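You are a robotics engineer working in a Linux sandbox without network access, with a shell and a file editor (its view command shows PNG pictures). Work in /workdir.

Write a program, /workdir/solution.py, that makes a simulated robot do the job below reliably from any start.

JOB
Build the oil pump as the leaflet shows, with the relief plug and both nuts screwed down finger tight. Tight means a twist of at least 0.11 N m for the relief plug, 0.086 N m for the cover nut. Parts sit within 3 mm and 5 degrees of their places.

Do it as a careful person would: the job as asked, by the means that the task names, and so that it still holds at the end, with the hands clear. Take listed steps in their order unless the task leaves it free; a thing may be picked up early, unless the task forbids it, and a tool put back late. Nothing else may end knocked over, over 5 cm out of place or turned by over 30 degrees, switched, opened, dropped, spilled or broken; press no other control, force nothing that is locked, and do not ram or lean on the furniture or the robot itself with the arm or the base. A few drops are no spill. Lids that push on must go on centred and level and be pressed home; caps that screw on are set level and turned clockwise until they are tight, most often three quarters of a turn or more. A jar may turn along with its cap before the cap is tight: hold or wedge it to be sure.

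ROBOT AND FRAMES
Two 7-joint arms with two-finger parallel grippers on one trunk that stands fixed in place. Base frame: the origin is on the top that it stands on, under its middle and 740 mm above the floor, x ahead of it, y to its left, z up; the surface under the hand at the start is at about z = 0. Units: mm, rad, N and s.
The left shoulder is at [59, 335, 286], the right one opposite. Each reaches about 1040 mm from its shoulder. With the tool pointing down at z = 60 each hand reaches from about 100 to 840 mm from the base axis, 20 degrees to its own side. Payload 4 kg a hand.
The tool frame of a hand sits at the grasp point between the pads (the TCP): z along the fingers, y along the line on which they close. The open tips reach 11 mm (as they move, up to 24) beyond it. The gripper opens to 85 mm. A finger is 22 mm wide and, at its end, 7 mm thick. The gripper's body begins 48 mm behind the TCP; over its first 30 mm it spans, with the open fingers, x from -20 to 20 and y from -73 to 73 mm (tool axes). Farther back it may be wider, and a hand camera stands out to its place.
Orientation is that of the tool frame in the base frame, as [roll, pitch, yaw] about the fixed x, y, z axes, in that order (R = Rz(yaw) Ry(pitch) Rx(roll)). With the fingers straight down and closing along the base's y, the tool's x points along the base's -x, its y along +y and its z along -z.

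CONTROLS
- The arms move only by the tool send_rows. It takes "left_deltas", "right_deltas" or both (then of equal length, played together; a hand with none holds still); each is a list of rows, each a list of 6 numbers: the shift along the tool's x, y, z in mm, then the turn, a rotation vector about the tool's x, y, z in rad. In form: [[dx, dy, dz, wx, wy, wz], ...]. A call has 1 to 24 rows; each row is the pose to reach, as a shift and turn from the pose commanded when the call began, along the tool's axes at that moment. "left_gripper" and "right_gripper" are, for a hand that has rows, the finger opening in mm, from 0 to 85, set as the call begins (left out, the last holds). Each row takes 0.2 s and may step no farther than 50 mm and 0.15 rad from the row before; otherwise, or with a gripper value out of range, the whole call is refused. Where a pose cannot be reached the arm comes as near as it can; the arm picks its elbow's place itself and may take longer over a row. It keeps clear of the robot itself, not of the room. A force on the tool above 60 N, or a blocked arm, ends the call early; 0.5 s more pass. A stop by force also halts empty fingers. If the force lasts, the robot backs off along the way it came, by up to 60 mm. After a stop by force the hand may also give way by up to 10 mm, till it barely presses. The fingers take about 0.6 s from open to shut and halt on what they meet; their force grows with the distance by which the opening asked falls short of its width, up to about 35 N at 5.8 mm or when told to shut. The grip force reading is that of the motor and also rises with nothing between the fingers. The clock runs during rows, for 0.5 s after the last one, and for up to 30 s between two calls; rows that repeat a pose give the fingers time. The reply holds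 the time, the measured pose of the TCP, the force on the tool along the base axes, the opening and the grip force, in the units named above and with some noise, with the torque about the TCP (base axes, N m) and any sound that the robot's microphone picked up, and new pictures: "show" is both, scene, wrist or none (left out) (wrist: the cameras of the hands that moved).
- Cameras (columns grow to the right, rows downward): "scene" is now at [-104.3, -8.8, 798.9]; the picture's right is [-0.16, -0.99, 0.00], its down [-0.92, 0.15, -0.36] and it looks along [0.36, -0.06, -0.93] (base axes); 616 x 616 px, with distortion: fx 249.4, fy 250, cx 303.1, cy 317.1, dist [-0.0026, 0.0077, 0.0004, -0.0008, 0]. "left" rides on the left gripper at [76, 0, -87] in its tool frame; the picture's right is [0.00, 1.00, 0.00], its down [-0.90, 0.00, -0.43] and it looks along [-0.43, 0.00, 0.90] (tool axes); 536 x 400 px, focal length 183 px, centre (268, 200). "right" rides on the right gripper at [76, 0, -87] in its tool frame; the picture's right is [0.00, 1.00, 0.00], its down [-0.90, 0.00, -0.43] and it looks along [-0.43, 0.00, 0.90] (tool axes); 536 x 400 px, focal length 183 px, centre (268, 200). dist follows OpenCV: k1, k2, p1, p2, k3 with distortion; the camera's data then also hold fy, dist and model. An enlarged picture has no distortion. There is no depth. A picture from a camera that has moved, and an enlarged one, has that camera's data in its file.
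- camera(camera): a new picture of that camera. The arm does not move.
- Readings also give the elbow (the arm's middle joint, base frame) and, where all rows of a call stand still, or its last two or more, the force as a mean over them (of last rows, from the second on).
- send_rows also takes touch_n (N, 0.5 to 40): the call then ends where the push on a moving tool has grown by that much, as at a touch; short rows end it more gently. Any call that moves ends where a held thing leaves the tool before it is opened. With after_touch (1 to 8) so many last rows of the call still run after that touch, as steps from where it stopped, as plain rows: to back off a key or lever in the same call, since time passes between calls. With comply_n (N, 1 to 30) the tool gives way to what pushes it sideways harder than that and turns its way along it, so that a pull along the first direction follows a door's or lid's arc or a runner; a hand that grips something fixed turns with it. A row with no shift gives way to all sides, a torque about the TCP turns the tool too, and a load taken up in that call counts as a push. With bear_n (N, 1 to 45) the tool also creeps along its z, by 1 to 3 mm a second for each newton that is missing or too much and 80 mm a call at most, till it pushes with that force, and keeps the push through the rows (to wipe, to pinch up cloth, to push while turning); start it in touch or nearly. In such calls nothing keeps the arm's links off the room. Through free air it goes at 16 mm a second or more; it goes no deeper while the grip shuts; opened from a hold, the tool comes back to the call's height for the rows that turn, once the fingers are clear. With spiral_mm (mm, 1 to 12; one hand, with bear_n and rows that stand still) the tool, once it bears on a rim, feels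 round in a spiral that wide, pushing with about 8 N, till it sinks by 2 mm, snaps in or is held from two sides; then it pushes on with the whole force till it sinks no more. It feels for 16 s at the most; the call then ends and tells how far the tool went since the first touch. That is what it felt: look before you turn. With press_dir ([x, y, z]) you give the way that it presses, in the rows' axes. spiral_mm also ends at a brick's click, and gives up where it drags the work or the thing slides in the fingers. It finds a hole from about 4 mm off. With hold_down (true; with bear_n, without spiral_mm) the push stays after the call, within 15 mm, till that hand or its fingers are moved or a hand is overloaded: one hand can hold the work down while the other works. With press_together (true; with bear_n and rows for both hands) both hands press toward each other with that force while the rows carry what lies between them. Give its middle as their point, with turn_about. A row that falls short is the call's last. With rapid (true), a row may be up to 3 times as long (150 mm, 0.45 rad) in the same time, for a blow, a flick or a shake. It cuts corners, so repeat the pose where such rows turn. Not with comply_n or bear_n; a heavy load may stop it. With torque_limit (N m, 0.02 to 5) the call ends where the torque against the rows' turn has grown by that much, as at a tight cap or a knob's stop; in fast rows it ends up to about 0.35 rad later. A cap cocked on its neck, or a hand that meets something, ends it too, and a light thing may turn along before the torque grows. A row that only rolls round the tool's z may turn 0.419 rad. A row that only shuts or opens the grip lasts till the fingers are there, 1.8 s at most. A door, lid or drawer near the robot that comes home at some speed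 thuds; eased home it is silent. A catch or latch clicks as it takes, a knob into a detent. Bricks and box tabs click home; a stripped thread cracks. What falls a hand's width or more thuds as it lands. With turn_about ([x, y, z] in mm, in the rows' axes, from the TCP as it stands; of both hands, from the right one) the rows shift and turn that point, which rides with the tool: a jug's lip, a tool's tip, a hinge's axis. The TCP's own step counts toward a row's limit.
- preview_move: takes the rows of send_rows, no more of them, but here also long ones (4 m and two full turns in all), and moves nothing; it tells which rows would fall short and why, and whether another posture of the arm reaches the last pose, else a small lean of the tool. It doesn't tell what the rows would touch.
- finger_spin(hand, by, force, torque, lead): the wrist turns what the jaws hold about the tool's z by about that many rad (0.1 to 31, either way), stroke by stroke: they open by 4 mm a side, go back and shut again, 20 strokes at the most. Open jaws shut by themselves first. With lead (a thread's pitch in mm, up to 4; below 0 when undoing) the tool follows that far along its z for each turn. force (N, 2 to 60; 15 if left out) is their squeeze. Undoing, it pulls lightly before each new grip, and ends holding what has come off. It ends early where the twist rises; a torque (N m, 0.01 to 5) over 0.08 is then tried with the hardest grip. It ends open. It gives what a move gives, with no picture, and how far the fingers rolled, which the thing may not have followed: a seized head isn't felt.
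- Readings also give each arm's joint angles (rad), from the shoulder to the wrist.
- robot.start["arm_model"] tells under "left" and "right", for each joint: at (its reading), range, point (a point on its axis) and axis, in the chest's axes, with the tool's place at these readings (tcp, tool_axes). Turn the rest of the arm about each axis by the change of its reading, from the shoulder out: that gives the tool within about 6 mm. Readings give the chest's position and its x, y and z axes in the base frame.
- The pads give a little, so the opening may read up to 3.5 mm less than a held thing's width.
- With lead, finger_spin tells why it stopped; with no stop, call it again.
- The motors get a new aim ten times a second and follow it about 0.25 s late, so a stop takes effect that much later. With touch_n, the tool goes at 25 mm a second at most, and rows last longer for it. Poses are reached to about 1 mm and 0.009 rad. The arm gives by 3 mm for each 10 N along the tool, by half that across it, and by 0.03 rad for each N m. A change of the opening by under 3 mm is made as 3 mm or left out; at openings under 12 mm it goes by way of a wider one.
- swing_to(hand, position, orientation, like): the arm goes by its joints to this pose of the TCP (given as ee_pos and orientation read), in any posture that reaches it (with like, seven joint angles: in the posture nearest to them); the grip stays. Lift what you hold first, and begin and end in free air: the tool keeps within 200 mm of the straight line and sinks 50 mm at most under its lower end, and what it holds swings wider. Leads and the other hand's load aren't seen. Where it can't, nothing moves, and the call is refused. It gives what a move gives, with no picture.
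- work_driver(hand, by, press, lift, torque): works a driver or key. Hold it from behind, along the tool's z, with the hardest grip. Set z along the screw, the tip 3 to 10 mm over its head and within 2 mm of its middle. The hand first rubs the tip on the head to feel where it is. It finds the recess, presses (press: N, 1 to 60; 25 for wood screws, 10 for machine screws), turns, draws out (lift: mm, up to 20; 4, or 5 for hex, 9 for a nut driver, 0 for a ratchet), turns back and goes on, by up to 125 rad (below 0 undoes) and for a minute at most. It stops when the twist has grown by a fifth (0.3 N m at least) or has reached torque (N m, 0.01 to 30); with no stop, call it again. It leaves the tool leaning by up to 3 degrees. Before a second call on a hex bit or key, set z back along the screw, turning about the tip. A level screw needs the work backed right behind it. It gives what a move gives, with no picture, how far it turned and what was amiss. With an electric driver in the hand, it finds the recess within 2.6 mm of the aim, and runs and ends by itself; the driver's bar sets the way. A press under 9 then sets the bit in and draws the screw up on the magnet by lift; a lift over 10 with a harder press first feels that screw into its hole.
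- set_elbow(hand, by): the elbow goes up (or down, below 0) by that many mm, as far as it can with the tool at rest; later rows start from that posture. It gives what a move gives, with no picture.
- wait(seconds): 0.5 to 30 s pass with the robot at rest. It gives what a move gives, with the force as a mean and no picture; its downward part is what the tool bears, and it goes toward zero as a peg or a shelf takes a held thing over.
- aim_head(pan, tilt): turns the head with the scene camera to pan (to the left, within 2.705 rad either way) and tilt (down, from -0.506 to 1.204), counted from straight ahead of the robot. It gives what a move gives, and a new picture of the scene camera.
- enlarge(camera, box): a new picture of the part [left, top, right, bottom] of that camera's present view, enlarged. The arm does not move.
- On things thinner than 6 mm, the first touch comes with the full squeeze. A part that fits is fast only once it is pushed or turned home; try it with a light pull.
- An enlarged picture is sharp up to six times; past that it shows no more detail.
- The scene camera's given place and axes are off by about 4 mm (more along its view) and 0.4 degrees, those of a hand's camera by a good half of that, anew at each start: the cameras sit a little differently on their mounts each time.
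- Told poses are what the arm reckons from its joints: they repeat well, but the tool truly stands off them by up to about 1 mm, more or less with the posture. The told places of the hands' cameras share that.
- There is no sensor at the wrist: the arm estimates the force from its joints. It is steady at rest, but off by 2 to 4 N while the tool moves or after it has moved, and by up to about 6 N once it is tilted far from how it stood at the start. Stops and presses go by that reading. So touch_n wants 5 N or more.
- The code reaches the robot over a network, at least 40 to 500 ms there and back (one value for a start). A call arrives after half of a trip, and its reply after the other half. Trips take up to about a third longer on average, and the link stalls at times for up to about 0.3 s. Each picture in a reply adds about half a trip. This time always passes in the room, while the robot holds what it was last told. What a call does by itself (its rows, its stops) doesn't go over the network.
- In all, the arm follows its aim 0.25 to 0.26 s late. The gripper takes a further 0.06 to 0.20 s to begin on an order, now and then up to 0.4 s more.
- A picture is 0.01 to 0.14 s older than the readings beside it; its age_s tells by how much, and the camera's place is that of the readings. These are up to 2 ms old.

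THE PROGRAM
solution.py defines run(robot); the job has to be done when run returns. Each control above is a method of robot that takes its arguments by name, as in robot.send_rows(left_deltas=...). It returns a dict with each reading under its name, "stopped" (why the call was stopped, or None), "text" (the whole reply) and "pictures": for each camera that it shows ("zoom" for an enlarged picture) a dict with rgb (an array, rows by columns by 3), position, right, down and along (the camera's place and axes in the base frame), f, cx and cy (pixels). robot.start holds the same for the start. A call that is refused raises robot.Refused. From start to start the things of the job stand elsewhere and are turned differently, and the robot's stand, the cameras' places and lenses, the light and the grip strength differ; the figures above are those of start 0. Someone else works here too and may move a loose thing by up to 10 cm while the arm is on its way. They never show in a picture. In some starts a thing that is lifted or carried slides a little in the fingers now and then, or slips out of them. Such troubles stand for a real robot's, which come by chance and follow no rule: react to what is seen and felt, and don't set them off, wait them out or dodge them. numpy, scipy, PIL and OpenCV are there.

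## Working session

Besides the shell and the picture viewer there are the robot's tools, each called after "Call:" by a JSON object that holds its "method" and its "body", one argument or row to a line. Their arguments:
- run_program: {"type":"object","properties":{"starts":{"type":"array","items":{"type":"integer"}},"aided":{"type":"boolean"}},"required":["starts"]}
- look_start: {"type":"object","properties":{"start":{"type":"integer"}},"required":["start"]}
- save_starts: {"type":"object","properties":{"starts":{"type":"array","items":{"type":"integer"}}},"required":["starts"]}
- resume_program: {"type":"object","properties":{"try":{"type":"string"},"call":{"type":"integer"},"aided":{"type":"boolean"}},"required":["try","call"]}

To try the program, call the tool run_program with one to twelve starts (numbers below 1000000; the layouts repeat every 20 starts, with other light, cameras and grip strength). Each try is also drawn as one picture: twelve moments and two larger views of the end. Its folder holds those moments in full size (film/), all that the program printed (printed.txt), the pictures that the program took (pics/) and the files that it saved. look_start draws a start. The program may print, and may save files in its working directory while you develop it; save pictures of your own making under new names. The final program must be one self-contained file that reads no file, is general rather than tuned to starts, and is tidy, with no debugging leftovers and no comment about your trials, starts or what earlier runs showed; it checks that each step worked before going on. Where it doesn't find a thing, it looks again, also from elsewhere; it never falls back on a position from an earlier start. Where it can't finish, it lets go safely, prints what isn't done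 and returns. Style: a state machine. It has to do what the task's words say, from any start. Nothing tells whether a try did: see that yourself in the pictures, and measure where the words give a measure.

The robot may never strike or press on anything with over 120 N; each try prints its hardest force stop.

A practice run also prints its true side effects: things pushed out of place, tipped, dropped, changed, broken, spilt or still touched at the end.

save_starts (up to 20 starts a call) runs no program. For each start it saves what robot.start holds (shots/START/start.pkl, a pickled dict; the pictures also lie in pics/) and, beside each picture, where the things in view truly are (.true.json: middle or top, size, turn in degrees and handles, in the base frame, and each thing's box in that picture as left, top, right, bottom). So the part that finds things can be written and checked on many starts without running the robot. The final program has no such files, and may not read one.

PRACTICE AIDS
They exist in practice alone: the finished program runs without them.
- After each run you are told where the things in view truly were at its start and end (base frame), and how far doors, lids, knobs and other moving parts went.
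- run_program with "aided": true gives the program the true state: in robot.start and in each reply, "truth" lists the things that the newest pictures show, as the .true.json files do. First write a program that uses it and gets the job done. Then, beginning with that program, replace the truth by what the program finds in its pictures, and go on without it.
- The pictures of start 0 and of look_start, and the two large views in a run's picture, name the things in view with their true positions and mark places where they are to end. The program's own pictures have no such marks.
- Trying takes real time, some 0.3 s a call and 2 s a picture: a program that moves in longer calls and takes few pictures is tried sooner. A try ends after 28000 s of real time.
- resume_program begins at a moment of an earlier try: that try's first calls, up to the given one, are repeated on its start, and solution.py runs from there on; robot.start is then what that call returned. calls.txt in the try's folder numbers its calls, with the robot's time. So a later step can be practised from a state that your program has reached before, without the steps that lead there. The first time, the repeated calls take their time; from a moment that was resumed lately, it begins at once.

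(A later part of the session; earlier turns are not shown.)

Call:
{"method": "run_program", "body": {
  "starts": [2,9],
  "aided": true
}}

```text
start 2: the program ran to its end; ended at 185 s after 112 calls; force stops 0; side effects: none; picture: runs/018_start2/film.png
truly, at the start (base frame, mm): drive gear middle [266.0, -237.0, 55.0], turned 78.0 degrees; idler gear middle [184.0, -84.0, 23.0], turned 99.0 degrees; relief plunger middle [445.0, -118.0, 10.0], turned 62.0 degrees; pump cover middle [393.0, 22.0, 14.0], turned -136.0 degrees; relief plug middle [312.0, -374.0, 21.0], turned 102.0 degrees; cover nut middle [397.0, -286.0, 6.0], turned 116.0 degrees; cover nut middle [432.0, -384.0, 6.0], turned 102.0 degrees; leaflet middle [613.0, -266.0, 133.0], turned -87.0 degrees; relief valve holder middle [246.0, -416.0, 11.0], turned -107.0 degrees; oil filter middle [680.0, 230.0, 55.0], turned -90.0 degrees; engine oil bottle middle [670.0, 350.0, 112.0], turned -82.0 degrees; pump gear holder middle [203.0, 1.0, 13.0], turned -118.0 degrees
truly, at the end (base frame, mm): drive gear middle [266.0, -237.0, 55.0], turned 78.0 degrees; idler gear middle [184.0, -84.0, 23.0], turned 99.0 degrees; relief plunger middle [445.0, -118.0, 10.0], turned 62.0 degrees; relief spring middle [149.0, -450.0, 6.0], turned 73.0 degrees; pump cover middle [393.0, 22.0, 14.0], turned -136.0 degrees; relief plug middle [312.0, -374.0, 21.0], turned 102.0 degrees; cover nut middle [397.0, -286.0, 6.0], turned 116.0 degrees; cover nut middle [432.0, -384.0, 6.0], turned 102.0 degrees; relief valve holder middle [246.0, -416.0, 11.0], turned -107.0 degrees
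iew right cost 0.2 [ 22.5   38.97 135.  ] [336.65   0.     0.86   0.54] [-1.26  0.3   0.89  0.19] 2.2s 113.2
   mount [ 75.72   1.44 -86.05] [-0.2  -0.01  0.04]
  view right cost 0.4 [ 38.97 -22.5  135.  ] [330.44   0.     0.86  -0.79] [-0.85  0.1   0.85 -0.9 ] 3.5s 117.7
   mount [ 76.91  -0.06 -85.9 ] [-0.01  0.12  0.08]
  view right cost 0.7 [-22.5  -38.97 135.  ] [285.     0.     0.87  -2.36] [-0.81 -0.14  0.88 -2.13] 3.0s 122.0
relief plunger [ 445. -118.   10.]
   mount [ 77.36  -0.08 -86.  ] [0.01 0.1  0.05]
  view right cost 0.3 [-22.5  -38.97 135.  ] [432.22   0.     0.81  -2.53] [-0.51  0.31  0.85 -2.83] 2.6s 125.7
   mount [ 75.83   1.57 -86.12] [-0.15 -0.01 -0.03]
  view right cost 0.4 [ 38.97 -22.5  135.  ] [490.62   0.     0.91  -0.94] [-0.89  0.63  1.07 -1.48] 3.0s 129.9
   mount [ 74.29   0.11 -85.75] [-0.03 -0.06 -0.  ]
  view right cost 0.4 [ 22.5   38.97 135.  ] [503.57   0.     0.93   0.5 ] [-1.23  0.91  1.27 -0.25] 3.3s 134.3
idler gear [184. -84.  23.]
   mount [ 74.32   0.25 -85.8 ] [-0.15 -0.14 -0.05]
  view right cost 0.4 [ 22.5   38.97 135.  ] [364.15   0.     0.76  -0.05] [-1.35  0.74  1.02 -0.86] 2.4s 137.8
   mount [ 75.83   1.26 -85.68] [-0.16  0.09  0.06]
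  view right cost 0.4 [ 38.97 -22.5  135.  ] [327.04   0.     0.73  -1.46] [-1.01  0.36  0.78 -1.85] 3.2s 142.1
   mount [ 76.91  -1.17 -85.95] [0.   0.1  0.01]
  view right cost 0.6 [  0.   0. 135.] [326.03   0.     0.73   2.56] [-1.95  1.03  1.6   1.15] 6.7s 151.8
pump cover [393.  22.  14.]
   mount [ 76.33  -1.44 -85.96] [ 0.07  0.08 -0.04]
  view right cost 0.4 [-45.   0. 135.] [482.01   0.     0.9    2.26] [-1.73  1.25  1.68  1.23] 2.3s 155.1
   mount [ 76.8    0.46 -85.8 ] [-0.05  0.15  0.04]
  view right cost 0.4 [  0. -45. 135.] [480.47   0.     0.9   -2.31] [-0.89  0.61  1.05 -2.85] 6.5s 164.7
   mount [ 75.12   1.25 -85.95] [-0.12 -0.04  0.09]
  view right cost 0.4 [ 45.   0. 135.] [540.26   0.     1.01  -0.74] [-1.19  0.9   1.32 -1.42] 3.3s 168.9
relief spring [ 149. -450.    6.]
   mount [ 75.06   0.75 -85.74] [-0.12 -0.05 -0.03]
  view right cost 1.8 [ 57.91  33.43 183.18] [308.89   0.25   1.06   0.53] [-1.9   0.71  1.68 -0.62] 3.6s 174.0
   mount [ 77.04   1.25 -86.1 ] [-0.18  0.04 -0.06]
  view right cost 1.6 [ 22.5  -38.97 285.  ] [371.68   0.     1.27  -0.06] [-2.27  0.58  1.61 -1.23] 4.0s 179.1
   mount [ 76.69  -1.57 -86.1 ] [ 0.    0.   -0.05]
  view right cost 2.0 [-84.63 -48.86 267.72] [370.74   0.22   1.39  -1.12] [-2.11  0.41  1.48 -2.41] 3.5s 184.2

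start 9: the program ran to its end; ended at 249 s after 136 calls; force stops 0; side effects: none; picture: runs/018_start9/film.png
truly, at the start (base frame, mm): drive gear middle [334.0, 230.0, 43.0], turned 134.0 degrees; idler gear middle [380.0, 400.0, 13.0], turned -82.0 degrees; relief spring middle [315.0, 120.0, 16.0], turned 11.0 degrees; pump cover middle [351.0, 531.0, 14.0], turned 111.0 degrees; relief plug middle [266.0, 176.0, 23.0], turned 68.0 degrees; cover nut middle [100.0, 199.0, 8.0], turned 114.0 degrees; cover nut middle [284.0, -79.0, 6.0], turned -172.0 degrees; leaflet middle [496.0, 120.0, 133.0], turned -93.0 degrees; relief valve holder middle [195.0, 15.0, 11.0], turned -90.0 degrees; oil filter middle [580.0, 630.0, 55.0], turned -90.0 degrees; brake cleaner can middle [580.0, -300.0, 108.0], turned -70.0 degrees; engine oil bottle middle [570.0, 750.0, 112.0], turned -82.0 degrees; pump gear holder middle [195.0, 445.0, 13.0], turned -90.0 degrees
truly, at the end (base frame, mm): drive gear middle [334.0, 230.0, 43.0], turned 134.0 degrees; idler gear middle [380.0, 400.0, 13.0], turned -82.0 degrees; relief plunger middle [76.0, 44.0, 10.0], turned -158.0 degrees; relief spring middle [315.0, 120.0, 16.0], turned 11.0 degrees; pump cover middle [351.0, 531.0, 14.0], turned 111.0 degrees; relief plug middle [266.0, 176.0, 23.0], turned 68.0 degrees; cover nut middle [100.0, 199.0, 8.0], turned 114.0 degrees; cover nut middle [284.0, -79.0, 6.0], turned -172.0 degrees; relief valve holder middle [195.0, 15.0, 11.0], turned -90.0 degrees; pump gear holder middle [195.0, 445.0, 13.0], turned -90.0 degrees
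] [-0.08 -0.06 -0.03] [200.02 230.65   0.01] -90.44331866501032 0.5921858726593945 [array([-0.1 , -0.22, -0.03]), array([ 0.02, -0.02,  0.05]), array([ 0.18,  0.18, -0.26]), array([0., 0., 0.])] [ 0.24 -0.37] [ 0.3  -0.42]
pump cover [351. 531.  14.]
   mount [ 74.89   0.48 -87.38] [0.02 0.03 0.01]
  view left cost 0.5 [-22.5  -38.97 135.  ] [355.8    0.     0.73   2.61] [-2.3  -0.33  0.79  3.05] 3.8s 209.9
   mount [ 75.16  -0.43 -87.25] [0.01 0.04 0.04]
  view left cost 0.4 [ 38.97 -22.5  135.  ] [410.98   0.     0.79   1.  ] [-1.94 -0.7   1.04  1.78] 3.5s 214.7
   mount [ 76.08  -0.27 -87.35] [0.02 0.05 0.02]
  view left cost 0.4 [ 22.5   38.97 135.  ] [427.76   0.     0.82  -0.41] [-1.64 -0.94  1.32  0.58] 3.8s 219.6
relief plunger [76. 44. 10.]
PREVIEW left hand would fall short: row 11, 12, 13, 14 (row 11: the arm would meet the robot's body; short by 7.0 mm and 0.0 rad; another posture of the arm reaches the last pose)
PREVIEW left hand would fall short: row 15, 16, 17 (row 15: the arm would meet the robot's body; short by 41.0 mm and 0.017 rad; another posture of the arm reaches the last pose)
PREVIEW left hand would fall short: row 15, 16, 17, 18, 19, 20 (row 15: the arm would meet the robot's body; short by 35.0 mm and 0.017 rad; another posture of the arm reaches the last pose)
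  no way 1.361204926630936 [141.59  56.83 136.82] [399.75   0.22   1.    -1.99]
PREVIEW left hand would fall short: row 13, 14 (row 13: the arm would meet the robot's body; short by 35.0 mm and 0.035 rad; another posture of the arm reaches the last pose)
PREVIEW left hand would fall short: row 16, 17 (row 16: the arm would meet the robot's body; short by 35.0 mm and 0.035 rad; another posture of the arm reaches the last pose)
PREVIEW left hand would fall short: row 16, 17, 18, 19, 20 (row 16: the arm would meet the robot's body; short by 42.0 mm and 0.052 rad; another posture of the arm reaches the last pose)
  no way 1.4981563605725818 [119.09  64.15 136.82] [300.22   0.58   0.67  -2.06]
   mount [ 76.03  -0.19 -87.56] [-0.04  0.03  0.01]
  view left cost 1.6 [ 40.09  23.15 126.82] [300.22   0.58   0.67  -1.54] [-1.57 -1.    1.37 -0.79] 7.8s 228.9
   mount [ 75.36   0.34 -87.5 ] [ 0.12 -0.    0.02]
  view left cost 1.2 [ 40.09  23.15 126.82] [300.22   0.58   0.67   1.08] [-1.08  0.08  0.55  0.36] 7.5s 238.7
   mount [ 75.07  -0.34 -87.53] [-0.03 -0.02  0.  ]
  view left cost 1.8 [-108.79   62.81  149.14] [315.19   0.68   1.02  -2.69] [-2.56  0.54  0.87 -2.4 ] 7.2s 247.7
```

```bash
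cd /workdir; ls runs | tail -2; grep -h -E "mount|cal|PREV|no way|park" runs/018_start2/printed.txt | cut -c1-420 | head -50;  grep -h -E "cal|PREV|no way|park" runs/018_start9/printed.txt | cut -c1-420 | head -20
```

```text
018_start2
018_start9
mount [ 74.34   0.21 -85.7 ] [ 76.6   -1.17 -85.9 ]
   mount [ 74.2    0.11 -86.2 ] [-0.09 -0.04 -0.01]
   mount [ 75.69   1.42 -86.28] [-0.12 -0.01 -0.02]
   mount [ 76.85  -0.45 -85.91] [0.03 0.13 0.01]
   mount [ 75.51  -1.48 -85.95] [ 0.04 -0.01  0.02]
right cal [1.17 1.84 2.42] [-0.38 -0.03 -0.05] [ 298.35 -171.43   -0.  ] -89.96232090906246 0.716515036376139 [array([-0.01,  0.02, -0.06]), array([0.2 , 0.2 , 0.44]), array([-0.01,  0.  , -0.02]), array([-0.32, -0.07,  0.05])] [ 0.13 -0.19] [ 0.09 -0.18]
   mount [ 74.94  -0.93 -85.75] [-0.04 -0.07 -0.02]
   mount [ 76.86  -0.91 -86.06] [-0.02  0.05 -0.01]
   mount [ 76.17   1.29 -85.63] [-0.11  0.06  0.04]
   mount [ 75.81   1.36 -85.85] [-0.14 -0.01  0.  ]
   mount [ 74.15   0.2  -86.  ] [-0.07 -0.14 -0.01]
   mount [ 76.89  -1.09 -85.6 ] [-0.    0.07 -0.  ]
   mount [ 77.36  -0.11 -85.73] [-0.03  0.05  0.03]
   mount [ 75.65   1.46 -86.35] [-0.08  0.02 -0.02]
   mount [ 74.59   0.47 -85.88] [-0.09 -0.14  0.01]
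   mount [ 73.95  -0.05 -86.05] [-0.06 -0.08 -0.07]
   mount [ 75.72   1.44 -86.05] [-0.2  -0.01  0.04]
   mount [ 76.91  -0.06 -85.9 ] [-0.01  0.12  0.08]
   mount [ 77.36  -0.08 -86.  ] [0.01 0.1  0.05]
   mount [ 75.83   1.57 -86.12] [-0.15 -0.01 -0.03]
   mount [ 74.29   0.11 -85.75] [-0.03 -0.06 -0.  ]
   mount [ 74.32   0.25 -85.8 ] [-0.15 -0.14 -0.05]
   mount [ 75.83   1.26 -85.68] [-0.16  0.09  0.06]
   mount [ 76.91  -1.17 -85.95] [0.   0.1  0.01]
   mount [ 76.33  -1.44 -85.96] [ 0.07  0.08 -0.04]
   mount [ 76.8    0.46 -85.8 ] [-0.05  0.15  0.04]
   mount [ 75.12   1.25 -85.95] [-0.12 -0.04  0.09]
   mount [ 75.06   0.75 -85.74] [-0.12 -0.05 -0.03]
   mount [ 77.04   1.25 -86.1 ] [-0.18  0.04 -0.06]
   mount [ 76.69  -1.57 -86.1 ] [ 0.    0.   -0.05]
right cal [-4.09 -1.7   0.96] [-0.38  0.89  0.13] [199.18 231.61   0.01] -89.78953182958232 0.6936012471364817 [array([-0.  ,  0.01,  0.  ]), array([ 0.14, -0.19, -2.27]), array([ 0.12, -0.2 , -0.2 ]), array([0., 0., 0.])] [ 0.22 -0.35] [ 0.3  -0.42]
park True
left cal [ 0.47 -3.77  4.64] [-0.08 -0.06 -0.03] [200.02 230.65   0.01] -90.44331866501032 0.5921858726593945 [array([-0.1 , -0.22, -0.03]), array([ 0.02, -0.02,  0.05]), array([ 0.18,  0.18, -0.26]), array([0., 0., 0.])] [ 0.24 -0.37] [ 0.3  -0.42]
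PREVIEW left hand would fall short: row 11, 12, 13, 14 (row 11: the arm would meet the robot's body; short by 7.0 mm and 0.0 rad; another posture of the arm reaches the last pose)
PREVIEW left hand would fall short: row 15, 16, 17 (row 15: the arm would meet the robot's body; short by 41.0 mm and 0.017 rad; another posture of the arm reaches the last pose)
PREVIEW left hand would fall short: row 15, 16, 17, 18, 19, 20 (row 15: the arm would meet the robot's body; short by 35.0 mm and 0.017 rad; another posture of the arm reaches the last pose)
  no way 1.361204926630936 [141.59  56.83 136.82] [399.75   0.22   1.    -1.99]
PREVIEW left hand would fall short: row 13, 14 (row 13: the arm would meet the robot's body; short by 35.0 mm and 0.035 rad; another posture of the arm reaches the last pose)
PREVIEW left hand would fall short: row 16, 17 (row 16: the arm would meet the robot's body; short by 35.0 mm and 0.035 rad; another posture of the arm reaches the last pose)
PREVIEW left hand would fall short: row 16, 17, 18, 19, 20 (row 16: the arm would meet the robot's body; short by 42.0 mm and 0.052 rad; another posture of the arm reaches the last pose)
  no way 1.4981563605725818 [119.09  64.15 136.82] [300.22   0.58   0.67  -2.06]
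```

```bash
cd /workdir && ls && ls src dev runs data && wc -l src/*.py
```

```text
data
dev
pics
runs
shots
solution.py
src
start0
data:
fix0.pkl
fix1.pkl
fix10.pkl
fix11.pkl
fix12.pkl
fix13.pkl
fix14.pkl
fix15.pkl
fix16.pkl
fix17.pkl
fix18.pkl
fix19.pkl
fix2.pkl
fix3.pkl
fix4.pkl
fix5.pkl
fix6.pkl
fix7.pkl
fix8.pkl
fix9.pkl
survey0.pkl
survey1.pkl
survey10.pkl
survey11.pkl
survey12.pkl
survey13.pkl
survey14.pkl
survey15.pkl
survey16.pkl
survey17.pkl
survey18.pkl
survey19.pkl
survey2.pkl
survey3.pkl
survey4.pkl
survey5.pkl
survey6.pkl
survey7.pkl
survey8.pkl
survey9.pkl

dev:
all.png
build.sh
c1.py
c2.py
col.py
common3.py
d1.py
dims.py
e1.py
e2.py
e3.py
e4.py
e5.py
e6.py
e7.py
e8.py
e9.py
hook.py
leaf.png
lib0.py
mont.py
off.py
t1.py
tri.py
v.png
v2.png

runs:
002_start0
003_start0
004_start0
005_start0
006_start0
007_start0
008_start0
009_start0
010_start0
011_start0
012_start0
013_start16
013_start2
014_start0
014_start1
014_start3
014_start4
014_start5
014_start6
014_start7
014_start8
014_start9
015_start10
015_start11
015_start12
015_start13
015_start14
015_start15
015_start17
015_start18
015_start19
016_start15
017_start15
018_start2
018_start9

src:
00_head.py
10_geom.py
20_shapes.py
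25_things.py
30_view.py
35_fit.py
40_find.py
45_gripper.py
48_bench.py
50_hand.py
   14 src/00_head.py
   80 src/10_geom.py
  190 src/20_shapes.py
   54 src/25_things.py
  152 src/30_view.py
  109 src/35_fit.py
   66 src/40_find.py
   47 src/45_gripper.py
   54 src/48_bench.py
  237 src/50_hand.py
 1003 total
```

```bash
cd /workdir && cat src/00_head.py src/10_geom.py src/20_shapes.py src/25_things.py
```

```text
"""Builds the oil pump: drive gear, idler gear, plunger, spring, plug, cover, two nuts.

Things are found by colour and then measured by fitting their known shapes to the edges in
several pictures. Units are mm, rad and N; a pose is a 4 x 4 matrix.
"""
import itertools
import re
from dataclasses import dataclass, field
from functools import cached_property, lru_cache

import cv2
import numpy as np
from scipy.spatial.transform import Rotation

# ----------------------------------------------------------------------------- geometry

UP = np.array([0.0, 0.0, 1.0])
TURN = 2 * np.pi


def unit(v):
    v = np.asarray(v, float)
    return v / (np.linalg.norm(v, axis=-1, keepdims=True) + 1e-12)


def cross(a, b):
    return np.array([a[1] * b[2] - a[2] * b[1], a[2] * b[0] - a[0] * b[2], a[0] * b[1] - a[1] * b[0]])


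def rot(vector):
    return cv2.Rodrigues(np.asarray(vector, float))[0]


def rotvec(matrix):
    return Rotation.from_matrix(matrix).as_rotvec()


def pose(position=(0, 0, 0), rotation=None):
    out = np.eye(4)
    out[:3, 3] = position
    if rotation is not None:
        out[:3, :3] = rotation
    return out


def inverse(T):
    return pose(-T[:3, :3].T @ T[:3, 3], T[:3, :3].T)


def apply(T, points):
    return np.asarray(points, float) @ T[:3, :3].T + T[:3, 3]


def nudge(T, six):
    """T shifted by six[:3] and turned by six[3:] about its origin, in the outer axes."""
    return pose(T[:3, 3] + six[:3], rot(six[3:]) @ T[:3, :3])


def about(point, vector):
    """The motion that turns about a point."""
    R = rot(vector)
    return pose(point - R @ point, R)


def shifted(T, offset):
    return pose(T[:3, 3] + offset, T[:3, :3])


def heading(v):
    return float(np.arctan2(v[1], v[0]))


def level(angle):
    return np.array([np.cos(angle), np.sin(angle), 0.0])


def wrap(angle, period=TURN):
    return (angle + period / 2) % period - period / 2


def angle_between(a, b):
    return float(np.arctan2(np.linalg.norm(cross(a, b)), np.dot(a, b)))


def swing(a, b):
    """The shortest turn that takes direction a to direction b, as a rotation vector."""
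    return unit(cross(a, b)) * angle_between(a, b)


def spread(a, b):
    """Distance in the plane of the bench."""
    return float(np.linalg.norm(np.asarray(a)[:2] - np.asarray(b)[:2]))


# ----------------------------------------------------------------------------- shapes

def regular(corners):
    """A regular polygon with its flats at distance 1 and a corner on the x axis."""
    a = np.arange(corners) * TURN / corners
    return np.c_[np.cos(a), np.sin(a)] / np.cos(np.pi / corners)


def rectangle(half_x, half_y):
    return np.array([[half_x, half_y], [-half_x, half_y], [-half_x, -half_y], [half_x, -half_y]], float)


def rounded(centres, radius):
    points = np.concatenate([np.asarray(c) + radius * regular(48) for c in centres])
    return cv2.convexHull(points.astype(np.float32))[:, 0].astype(float)


def toothed(flank, teeth):
    tooth = np.array([(x, -y) for x, y in flank] + list(flank[::-1]))
    return np.concatenate([tooth @ rot(UP * TURN * k / teeth)[:2, :2].T for k in range(teeth)])


class Prism:
    """An outline (None: the unit circle) drawn up along z through a profile of (z, scale)."""

    def __init__(self, outline, profile, at=(0, 0), hole=False, drawn=True):
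        self.round = outline is None
        self.outline = regular(72) * np.cos(np.pi / 72) if self.round else np.asarray(outline, float)
        self.z, self.scale = np.array(profile, float).T
        self.at, self.hole, self.drawn = np.array(at, float), hole, drawn
        dense = np.concatenate([np.linspace(a, b, 200, endpoint=False) for a, b in self.sides()])
        angles = np.arctan2(dense[:, 1], dense[:, 0])
        self.reach = np.interp(np.linspace(-np.pi, np.pi, 5761), angles, np.hypot(*dense.T), period=TURN)
        hull = cv2.convexHull((self.outline * self.scale.max()).astype(np.float32))[:, 0]
        self.normals = unit(np.roll(hull, -1, 0) - hull) @ [[0, -1], [1, 0]]
        self.offsets = np.sum(self.normals * hull, axis=1)

    def sides(self):
        return zip(self.outline, np.roll(self.outline, -1, 0))

    def contains(self, points):
        out = np.zeros(len(points), bool)
        near = np.flatnonzero((points[:, 2] > self.z[0]) & (points[:, 2] < self.z[-1]))
        x, y = (points[near, :2] - self.at).T
        limit = np.interp(points[near, 2], self.z, self.scale)
        if not self.round:
            limit = limit * self.reach[np.rint((np.arctan2(y, x) + np.pi) * 5760 / TURN).astype(int)]
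        out[near] = x * x + y * y < limit * limit
        return out

    def distance(self, points):
        """A lower bound of each point's distance from its hull, below 0 inside."""
        xy = points[:, :2] - self.at
        side = np.hypot(*xy.T) - self.scale.max() if self.round else (xy @ self.normals.T - self.offsets).max(1)
        return np.maximum(side, np.maximum(self.z[0] - points[:, 2], points[:, 2] - self.z[-1]))

    def ring(self, level_index):
        xy = self.at + self.outline * self.scale[level_index]
        return np.c_[xy, np.full(len(xy), self.z[level_index])]

    def creases(self, gap):
        """Points and directions along its rings and upright corners."""
        points, along = [], []
        for k in range(len(self.z)):
            ring = self.ring(k)
            step = np.roll(ring, -1, 0) - ring
            ends = np.r_[0, np.cumsum(np.linalg.norm(step, axis=1))]
            count = max(12, int(ends[-1] / gap))
            s = (np.arange(count) + 0.5) * ends[-1] / count
            i = np.searchsorted(ends, s) - 1
            points.append(ring[i] + unit(step[i]) * (s - ends[i])[:, None])
            along.append(unit(step[i]))
        step = unit(np.roll(self.outline, -1, 0) - self.outline)
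        sharp = np.sum(step * np.roll(step, 1, 0), axis=1) < 0.6
        for k in range(len(self.z) - 1):
            for a, b in zip(self.ring(k)[sharp], self.ring(k + 1)[sharp]):
                points.append(line_points(a, b, gap))
                along.append(np.tile(unit(b - a), (len(points[-1]), 1)))
        return np.concatenate(points), np.concatenate(along)

    def limbs(self, eye, gap):
        """Points and directions along the two lines where a round side turns away from the eye."""
        to_eye = eye[:2] - self.at
        points, along = [np.zeros((0, 3))], [np.zeros((0, 3))]
        for k in range(len(self.z) - 1):
            if self.scale[k] >= np.hypot(*to_eye):
                continue
            for side in (-1, 1):
                out = level(heading(to_eye) + side * np.arccos(self.scale[k] / np.hypot(*to_eye)))[:2]
                a, b = (np.r_[self.at + out * self.scale[j], self.z[j]] for j in (k, k + 1))
                points.append(line_points(a, b, gap))
                along.append(np.tile(unit(b - a), (len(points[-1]), 1)))
        return np.concatenate(points), np.concatenate(along)


def line_points(a, b, gap):
    count = int(np.linalg.norm(b - a) / gap)
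    return a + (b - a) * ((np.arange(count) + 0.5) / max(count, 1))[:, None]


class Shape:
    """A rigid thing made of prisms; a later prism adds to or cuts from the earlier ones."""

    def __init__(self, prisms, gap=1.0):
        self.prisms, self.gap = prisms, gap
        points, along = map(np.concatenate, zip(*[p.creases(gap) for p in prisms if p.drawn]))
        a = unit(np.cross(along, [0.31, 0.17, 0.93]))
        b = np.cross(along, a)
        angles = np.arange(24) * TURN / 24
        filled = np.mean([self.contains(points + 0.25 * gap * (a * np.cos(t) + b * np.sin(t))) for t in angles], axis=0)
        keep = (filled > 0.03) & (filled < 0.97) & (abs(filled - 0.5) > 0.06)
        self.points, self.along = points[keep], along[keep]
        self.corners = np.concatenate([p.ring(k) for p in prisms if not p.hole for k in range(len(p.z))])
        self.low, self.high = self.corners.min(0), self.corners.max(0)
        self.middle = (self.low + self.high) / 2
        self.radius = float(np.linalg.norm(self.corners - self.middle, axis=1).max())

    def contains(self, points):
        out = np.zeros(len(points), bool)
        for prism in self.prisms:
            out[prism.contains(points)] = not prism.hole
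        return out

    def distance(self, points, far):
        """A lower bound of each point's distance from it; beyond far, only its box counts."""
        out = np.maximum(self.low - points, points - self.high).max(1)
        near = out < far
        if near.any():
            out[near] = np.min([p.distance(points[near]) for p in self.prisms if not p.hole], axis=0)
        return out

    def hides(self, points, eye):
        """Which points it hides from the eye; all in its own frame."""
        way = unit(eye - points) + 1e-9
        bounds = np.sort([(self.low - points) / way, (self.high - points) / way], axis=0)
        enter, leave = np.maximum(bounds[0].max(1), 0.5), bounds[1].min(1)
        crossing = np.flatnonzero(enter < leave)
        depths = enter[crossing, None] + (leave - enter)[crossing, None] * np.linspace(0.01, 0.99, 24) ** 1.7
        rays = points[crossing, None] + way[crossing, None] * depths[..., None]
        out = np.zeros(len(points), bool)
        out[crossing] = self.contains(rays.reshape(-1, 3)).reshape(depths.shape).any(1)
        return out

    def edges(self, eye):
        """The points and directions of the edges that show from the eye; all in its own frame."""
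        limbs = [p.limbs(eye, self.gap) for p in self.prisms if p.round and p.drawn and not p.hole]
        points = np.concatenate([self.points] + [p for p, _ in limbs])
        along = np.concatenate([self.along] + [t for _, t in limbs])
        keep = ~self.hides(points + 0.05 * unit(eye - points), eye)
        return points[keep], along[keep]


@dataclass(eq=False)
class Body:
    """A shape at a place."""
    shape: Shape
    pose: np.ndarray

    @property
    def middle(self):
        return apply(self.pose, self.shape.middle)

    @property
    def axis(self):
        return self.pose[:3, 2]

    def at(self, T):
        return Body(self.shape, T)

    def distance(self, points, far=40.0):
        return self.shape.distance(apply(inverse(self.pose), points), far)

    def hides(self, points, eye):
        back = inverse(self.pose)
        return self.shape.hides(apply(back, points), apply(back, eye))

    def edges(self, eye, others=()):
        points, along = self.shape.edges(apply(inverse(self.pose), eye))
        points, along = apply(self.pose, points), along @ self.pose[:3, :3].T
        for other in others:
            shown = ~other.hides(points, eye)
            points, along = points[shown], along[shown]
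        return points, along

    def pieces(self):
        """The corners of each of its solid prisms."""
        return [apply(self.pose, np.concatenate([p.ring(k) for k in range(len(p.z))]))
                for p in self.shape.prisms if not p.hole]


def cylinder(radius, z0, z1, at=(0, 0), **options):
    return Prism(None, [(z0, radius), (z1, radius)], at, **options)


def slab(half_x, half_y, height, at=(0, 0)):
    return Prism(rectangle(half_x, half_y), [(0, 1), (height - 1, 1), (height, 0.988)], at)


HEXAGON = regular(6)
TEETH = toothed([(12.75, 2.25), (14.2, 2.5), (15.7, 2.6), (17.2, 2.23), (18.6, 1.59), (19.95, 0.6)], 10)
PITCH = TURN / 10
FLANGE = rounded([(s * x, s * y) for s in (1, -1) for x, y in ((55.6, 27.6), (55.6, 1.4), (25, -27.6))], 12.5)

# The pump's frame lies on the bench: x from the drive gear to the idler, y toward the relief tower.
DRIVE_AT, IDLER_AT, TOWER_AT, STUDS_AT = (-17, 0), (17, 0), (0, 66), ((52, 24), (-52, -24))
PLATE_TOP, BODY_TOP, TOWER_TOP, STUD_TOP = 12.0, 57.0, 79.0, 73.0
PLATE = slab(85.1, 72, PLATE_TOP, (0, 19))
PUMP = Shape([PLATE,
              Prism(FLANGE, [(PLATE_TOP, 1), (BODY_TOP, 1)]),
              cylinder(20.3, 32, BODY_TOP, DRIVE_AT, hole=True),
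              cylinder(20.3, 32, BODY_TOP, IDLER_AT, hole=True),
              cylinder(6.15, 18, 32, DRIVE_AT, hole=True),
              Prism(None, [(31, 5.95), (54.7, 5.95), (55.5, 5.15)], IDLER_AT),
              *[cylinder(4, 40, STUD_TOP, at) for at in STUDS_AT],
              cylinder(14, PLATE_TOP, TOWER_TOP, TOWER_AT),
              cylinder(8.3, 68, TOWER_TOP, TOWER_AT, hole=True),
              cylinder(7.3, 18, 68, TOWER_AT, hole=True, drawn=False),
              Prism(rectangle(11, 8), [(PLATE_TOP, 1), (44, 1)], (0, 46), drawn=False),
              Prism(rectangle(12, 5), [(20, 1), (46, 1)], (0, -44), drawn=False),
              *[cylinder(7, PLATE_TOP, 19, (x, y), drawn=False) for x in (-76, 76) for y in (-44, 82)]], gap=2.0)
RELIEF_HOLDER = Shape([slab(85, 60, 10),
                       *[piece for x, outer, top in ((-55, 12, 15), (0, 11.5, 22), (55, 13, 22))
                         for piece in (cylinder(outer, 9, top, (x, 30)),
                                       cylinder(outer - 4.5, 10, top, (x, 30), hole=True))],
                       *[cylinder(r, 9, top, (x, -30)) for x in (-30, 30) for r, top in ((7, 13), (3.5, 19))]], gap=2.0)
GEAR_HOLDER = Shape([slab(85, 55, 10), cylinder(12.5, 9, 15, (-41, 0)), cylinder(5.3, 9, 24, (-41, 0)),
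                     cylinder(11, 9, 26, (45, 0)), cylinder(6.5, 10, 26, (45, 0), hole=True)], gap=2.0)
# The leaflet is a board that leans back over its foot; its frame has z along the ridge and y up.
LEAFLET = Shape([Prism([(64.5, -88), (64.5, 177), (-128.5, -88)], [(-210, 1), (210, 1)], (32, 88))], gap=6.0)
LEAFLET_UP = np.array([[0.0, 0.0, 1.0], [1.0, 0.0, 0.0], [0.0, 1.0, 0.0]])

DRIVE_SHAPE = Shape([Prism(None, [(0, 5.3), (0.7, 6), (71.3, 6), (72, 5.3)]), Prism(TEETH, [(14, 1), (39, 1)]),
                     Prism(HEXAGON, [(71, 4.5), (85, 4.5), (86, 3.95)])])
IDLER_SHAPE = Shape([Prism(TEETH, [(0, 1), (25, 1)]), cylinder(6.13, 0, 25, hole=True)])
PLUNGER_SHAPE = Shape([Prism(None, [(0, 6), (1, 7), (19, 7), (20, 6)])])
SPRING_SHAPE = Shape([cylinder(6.5, 0, 32), cylinder(4.9, 0, 32, hole=True)])
PLUG_SHAPE = Shape([cylinder(8, 0, 9), Prism(HEXAGON, [(8.7, 11), (19.5, 11), (20.8, 10)])])
COVER_SHAPE = Shape([Prism(FLANGE, [(0, 1), (8, 1)]), cylinder(13, 7, 28, DRIVE_AT),
                     cylinder(6.3, 0, 28, DRIVE_AT, hole=True),
                     *[cylinder(4.4, 0, 8, at, hole=True) for at in STUDS_AT]], gap=1.5)
NUT_SHAPE = Shape([cylinder(8.4, 0, 1.7), Prism(HEXAGON, [(1, 6.55), (12, 6.55)]), cylinder(4.2, 0, 12, hole=True)],
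                  gap=0.7)
```

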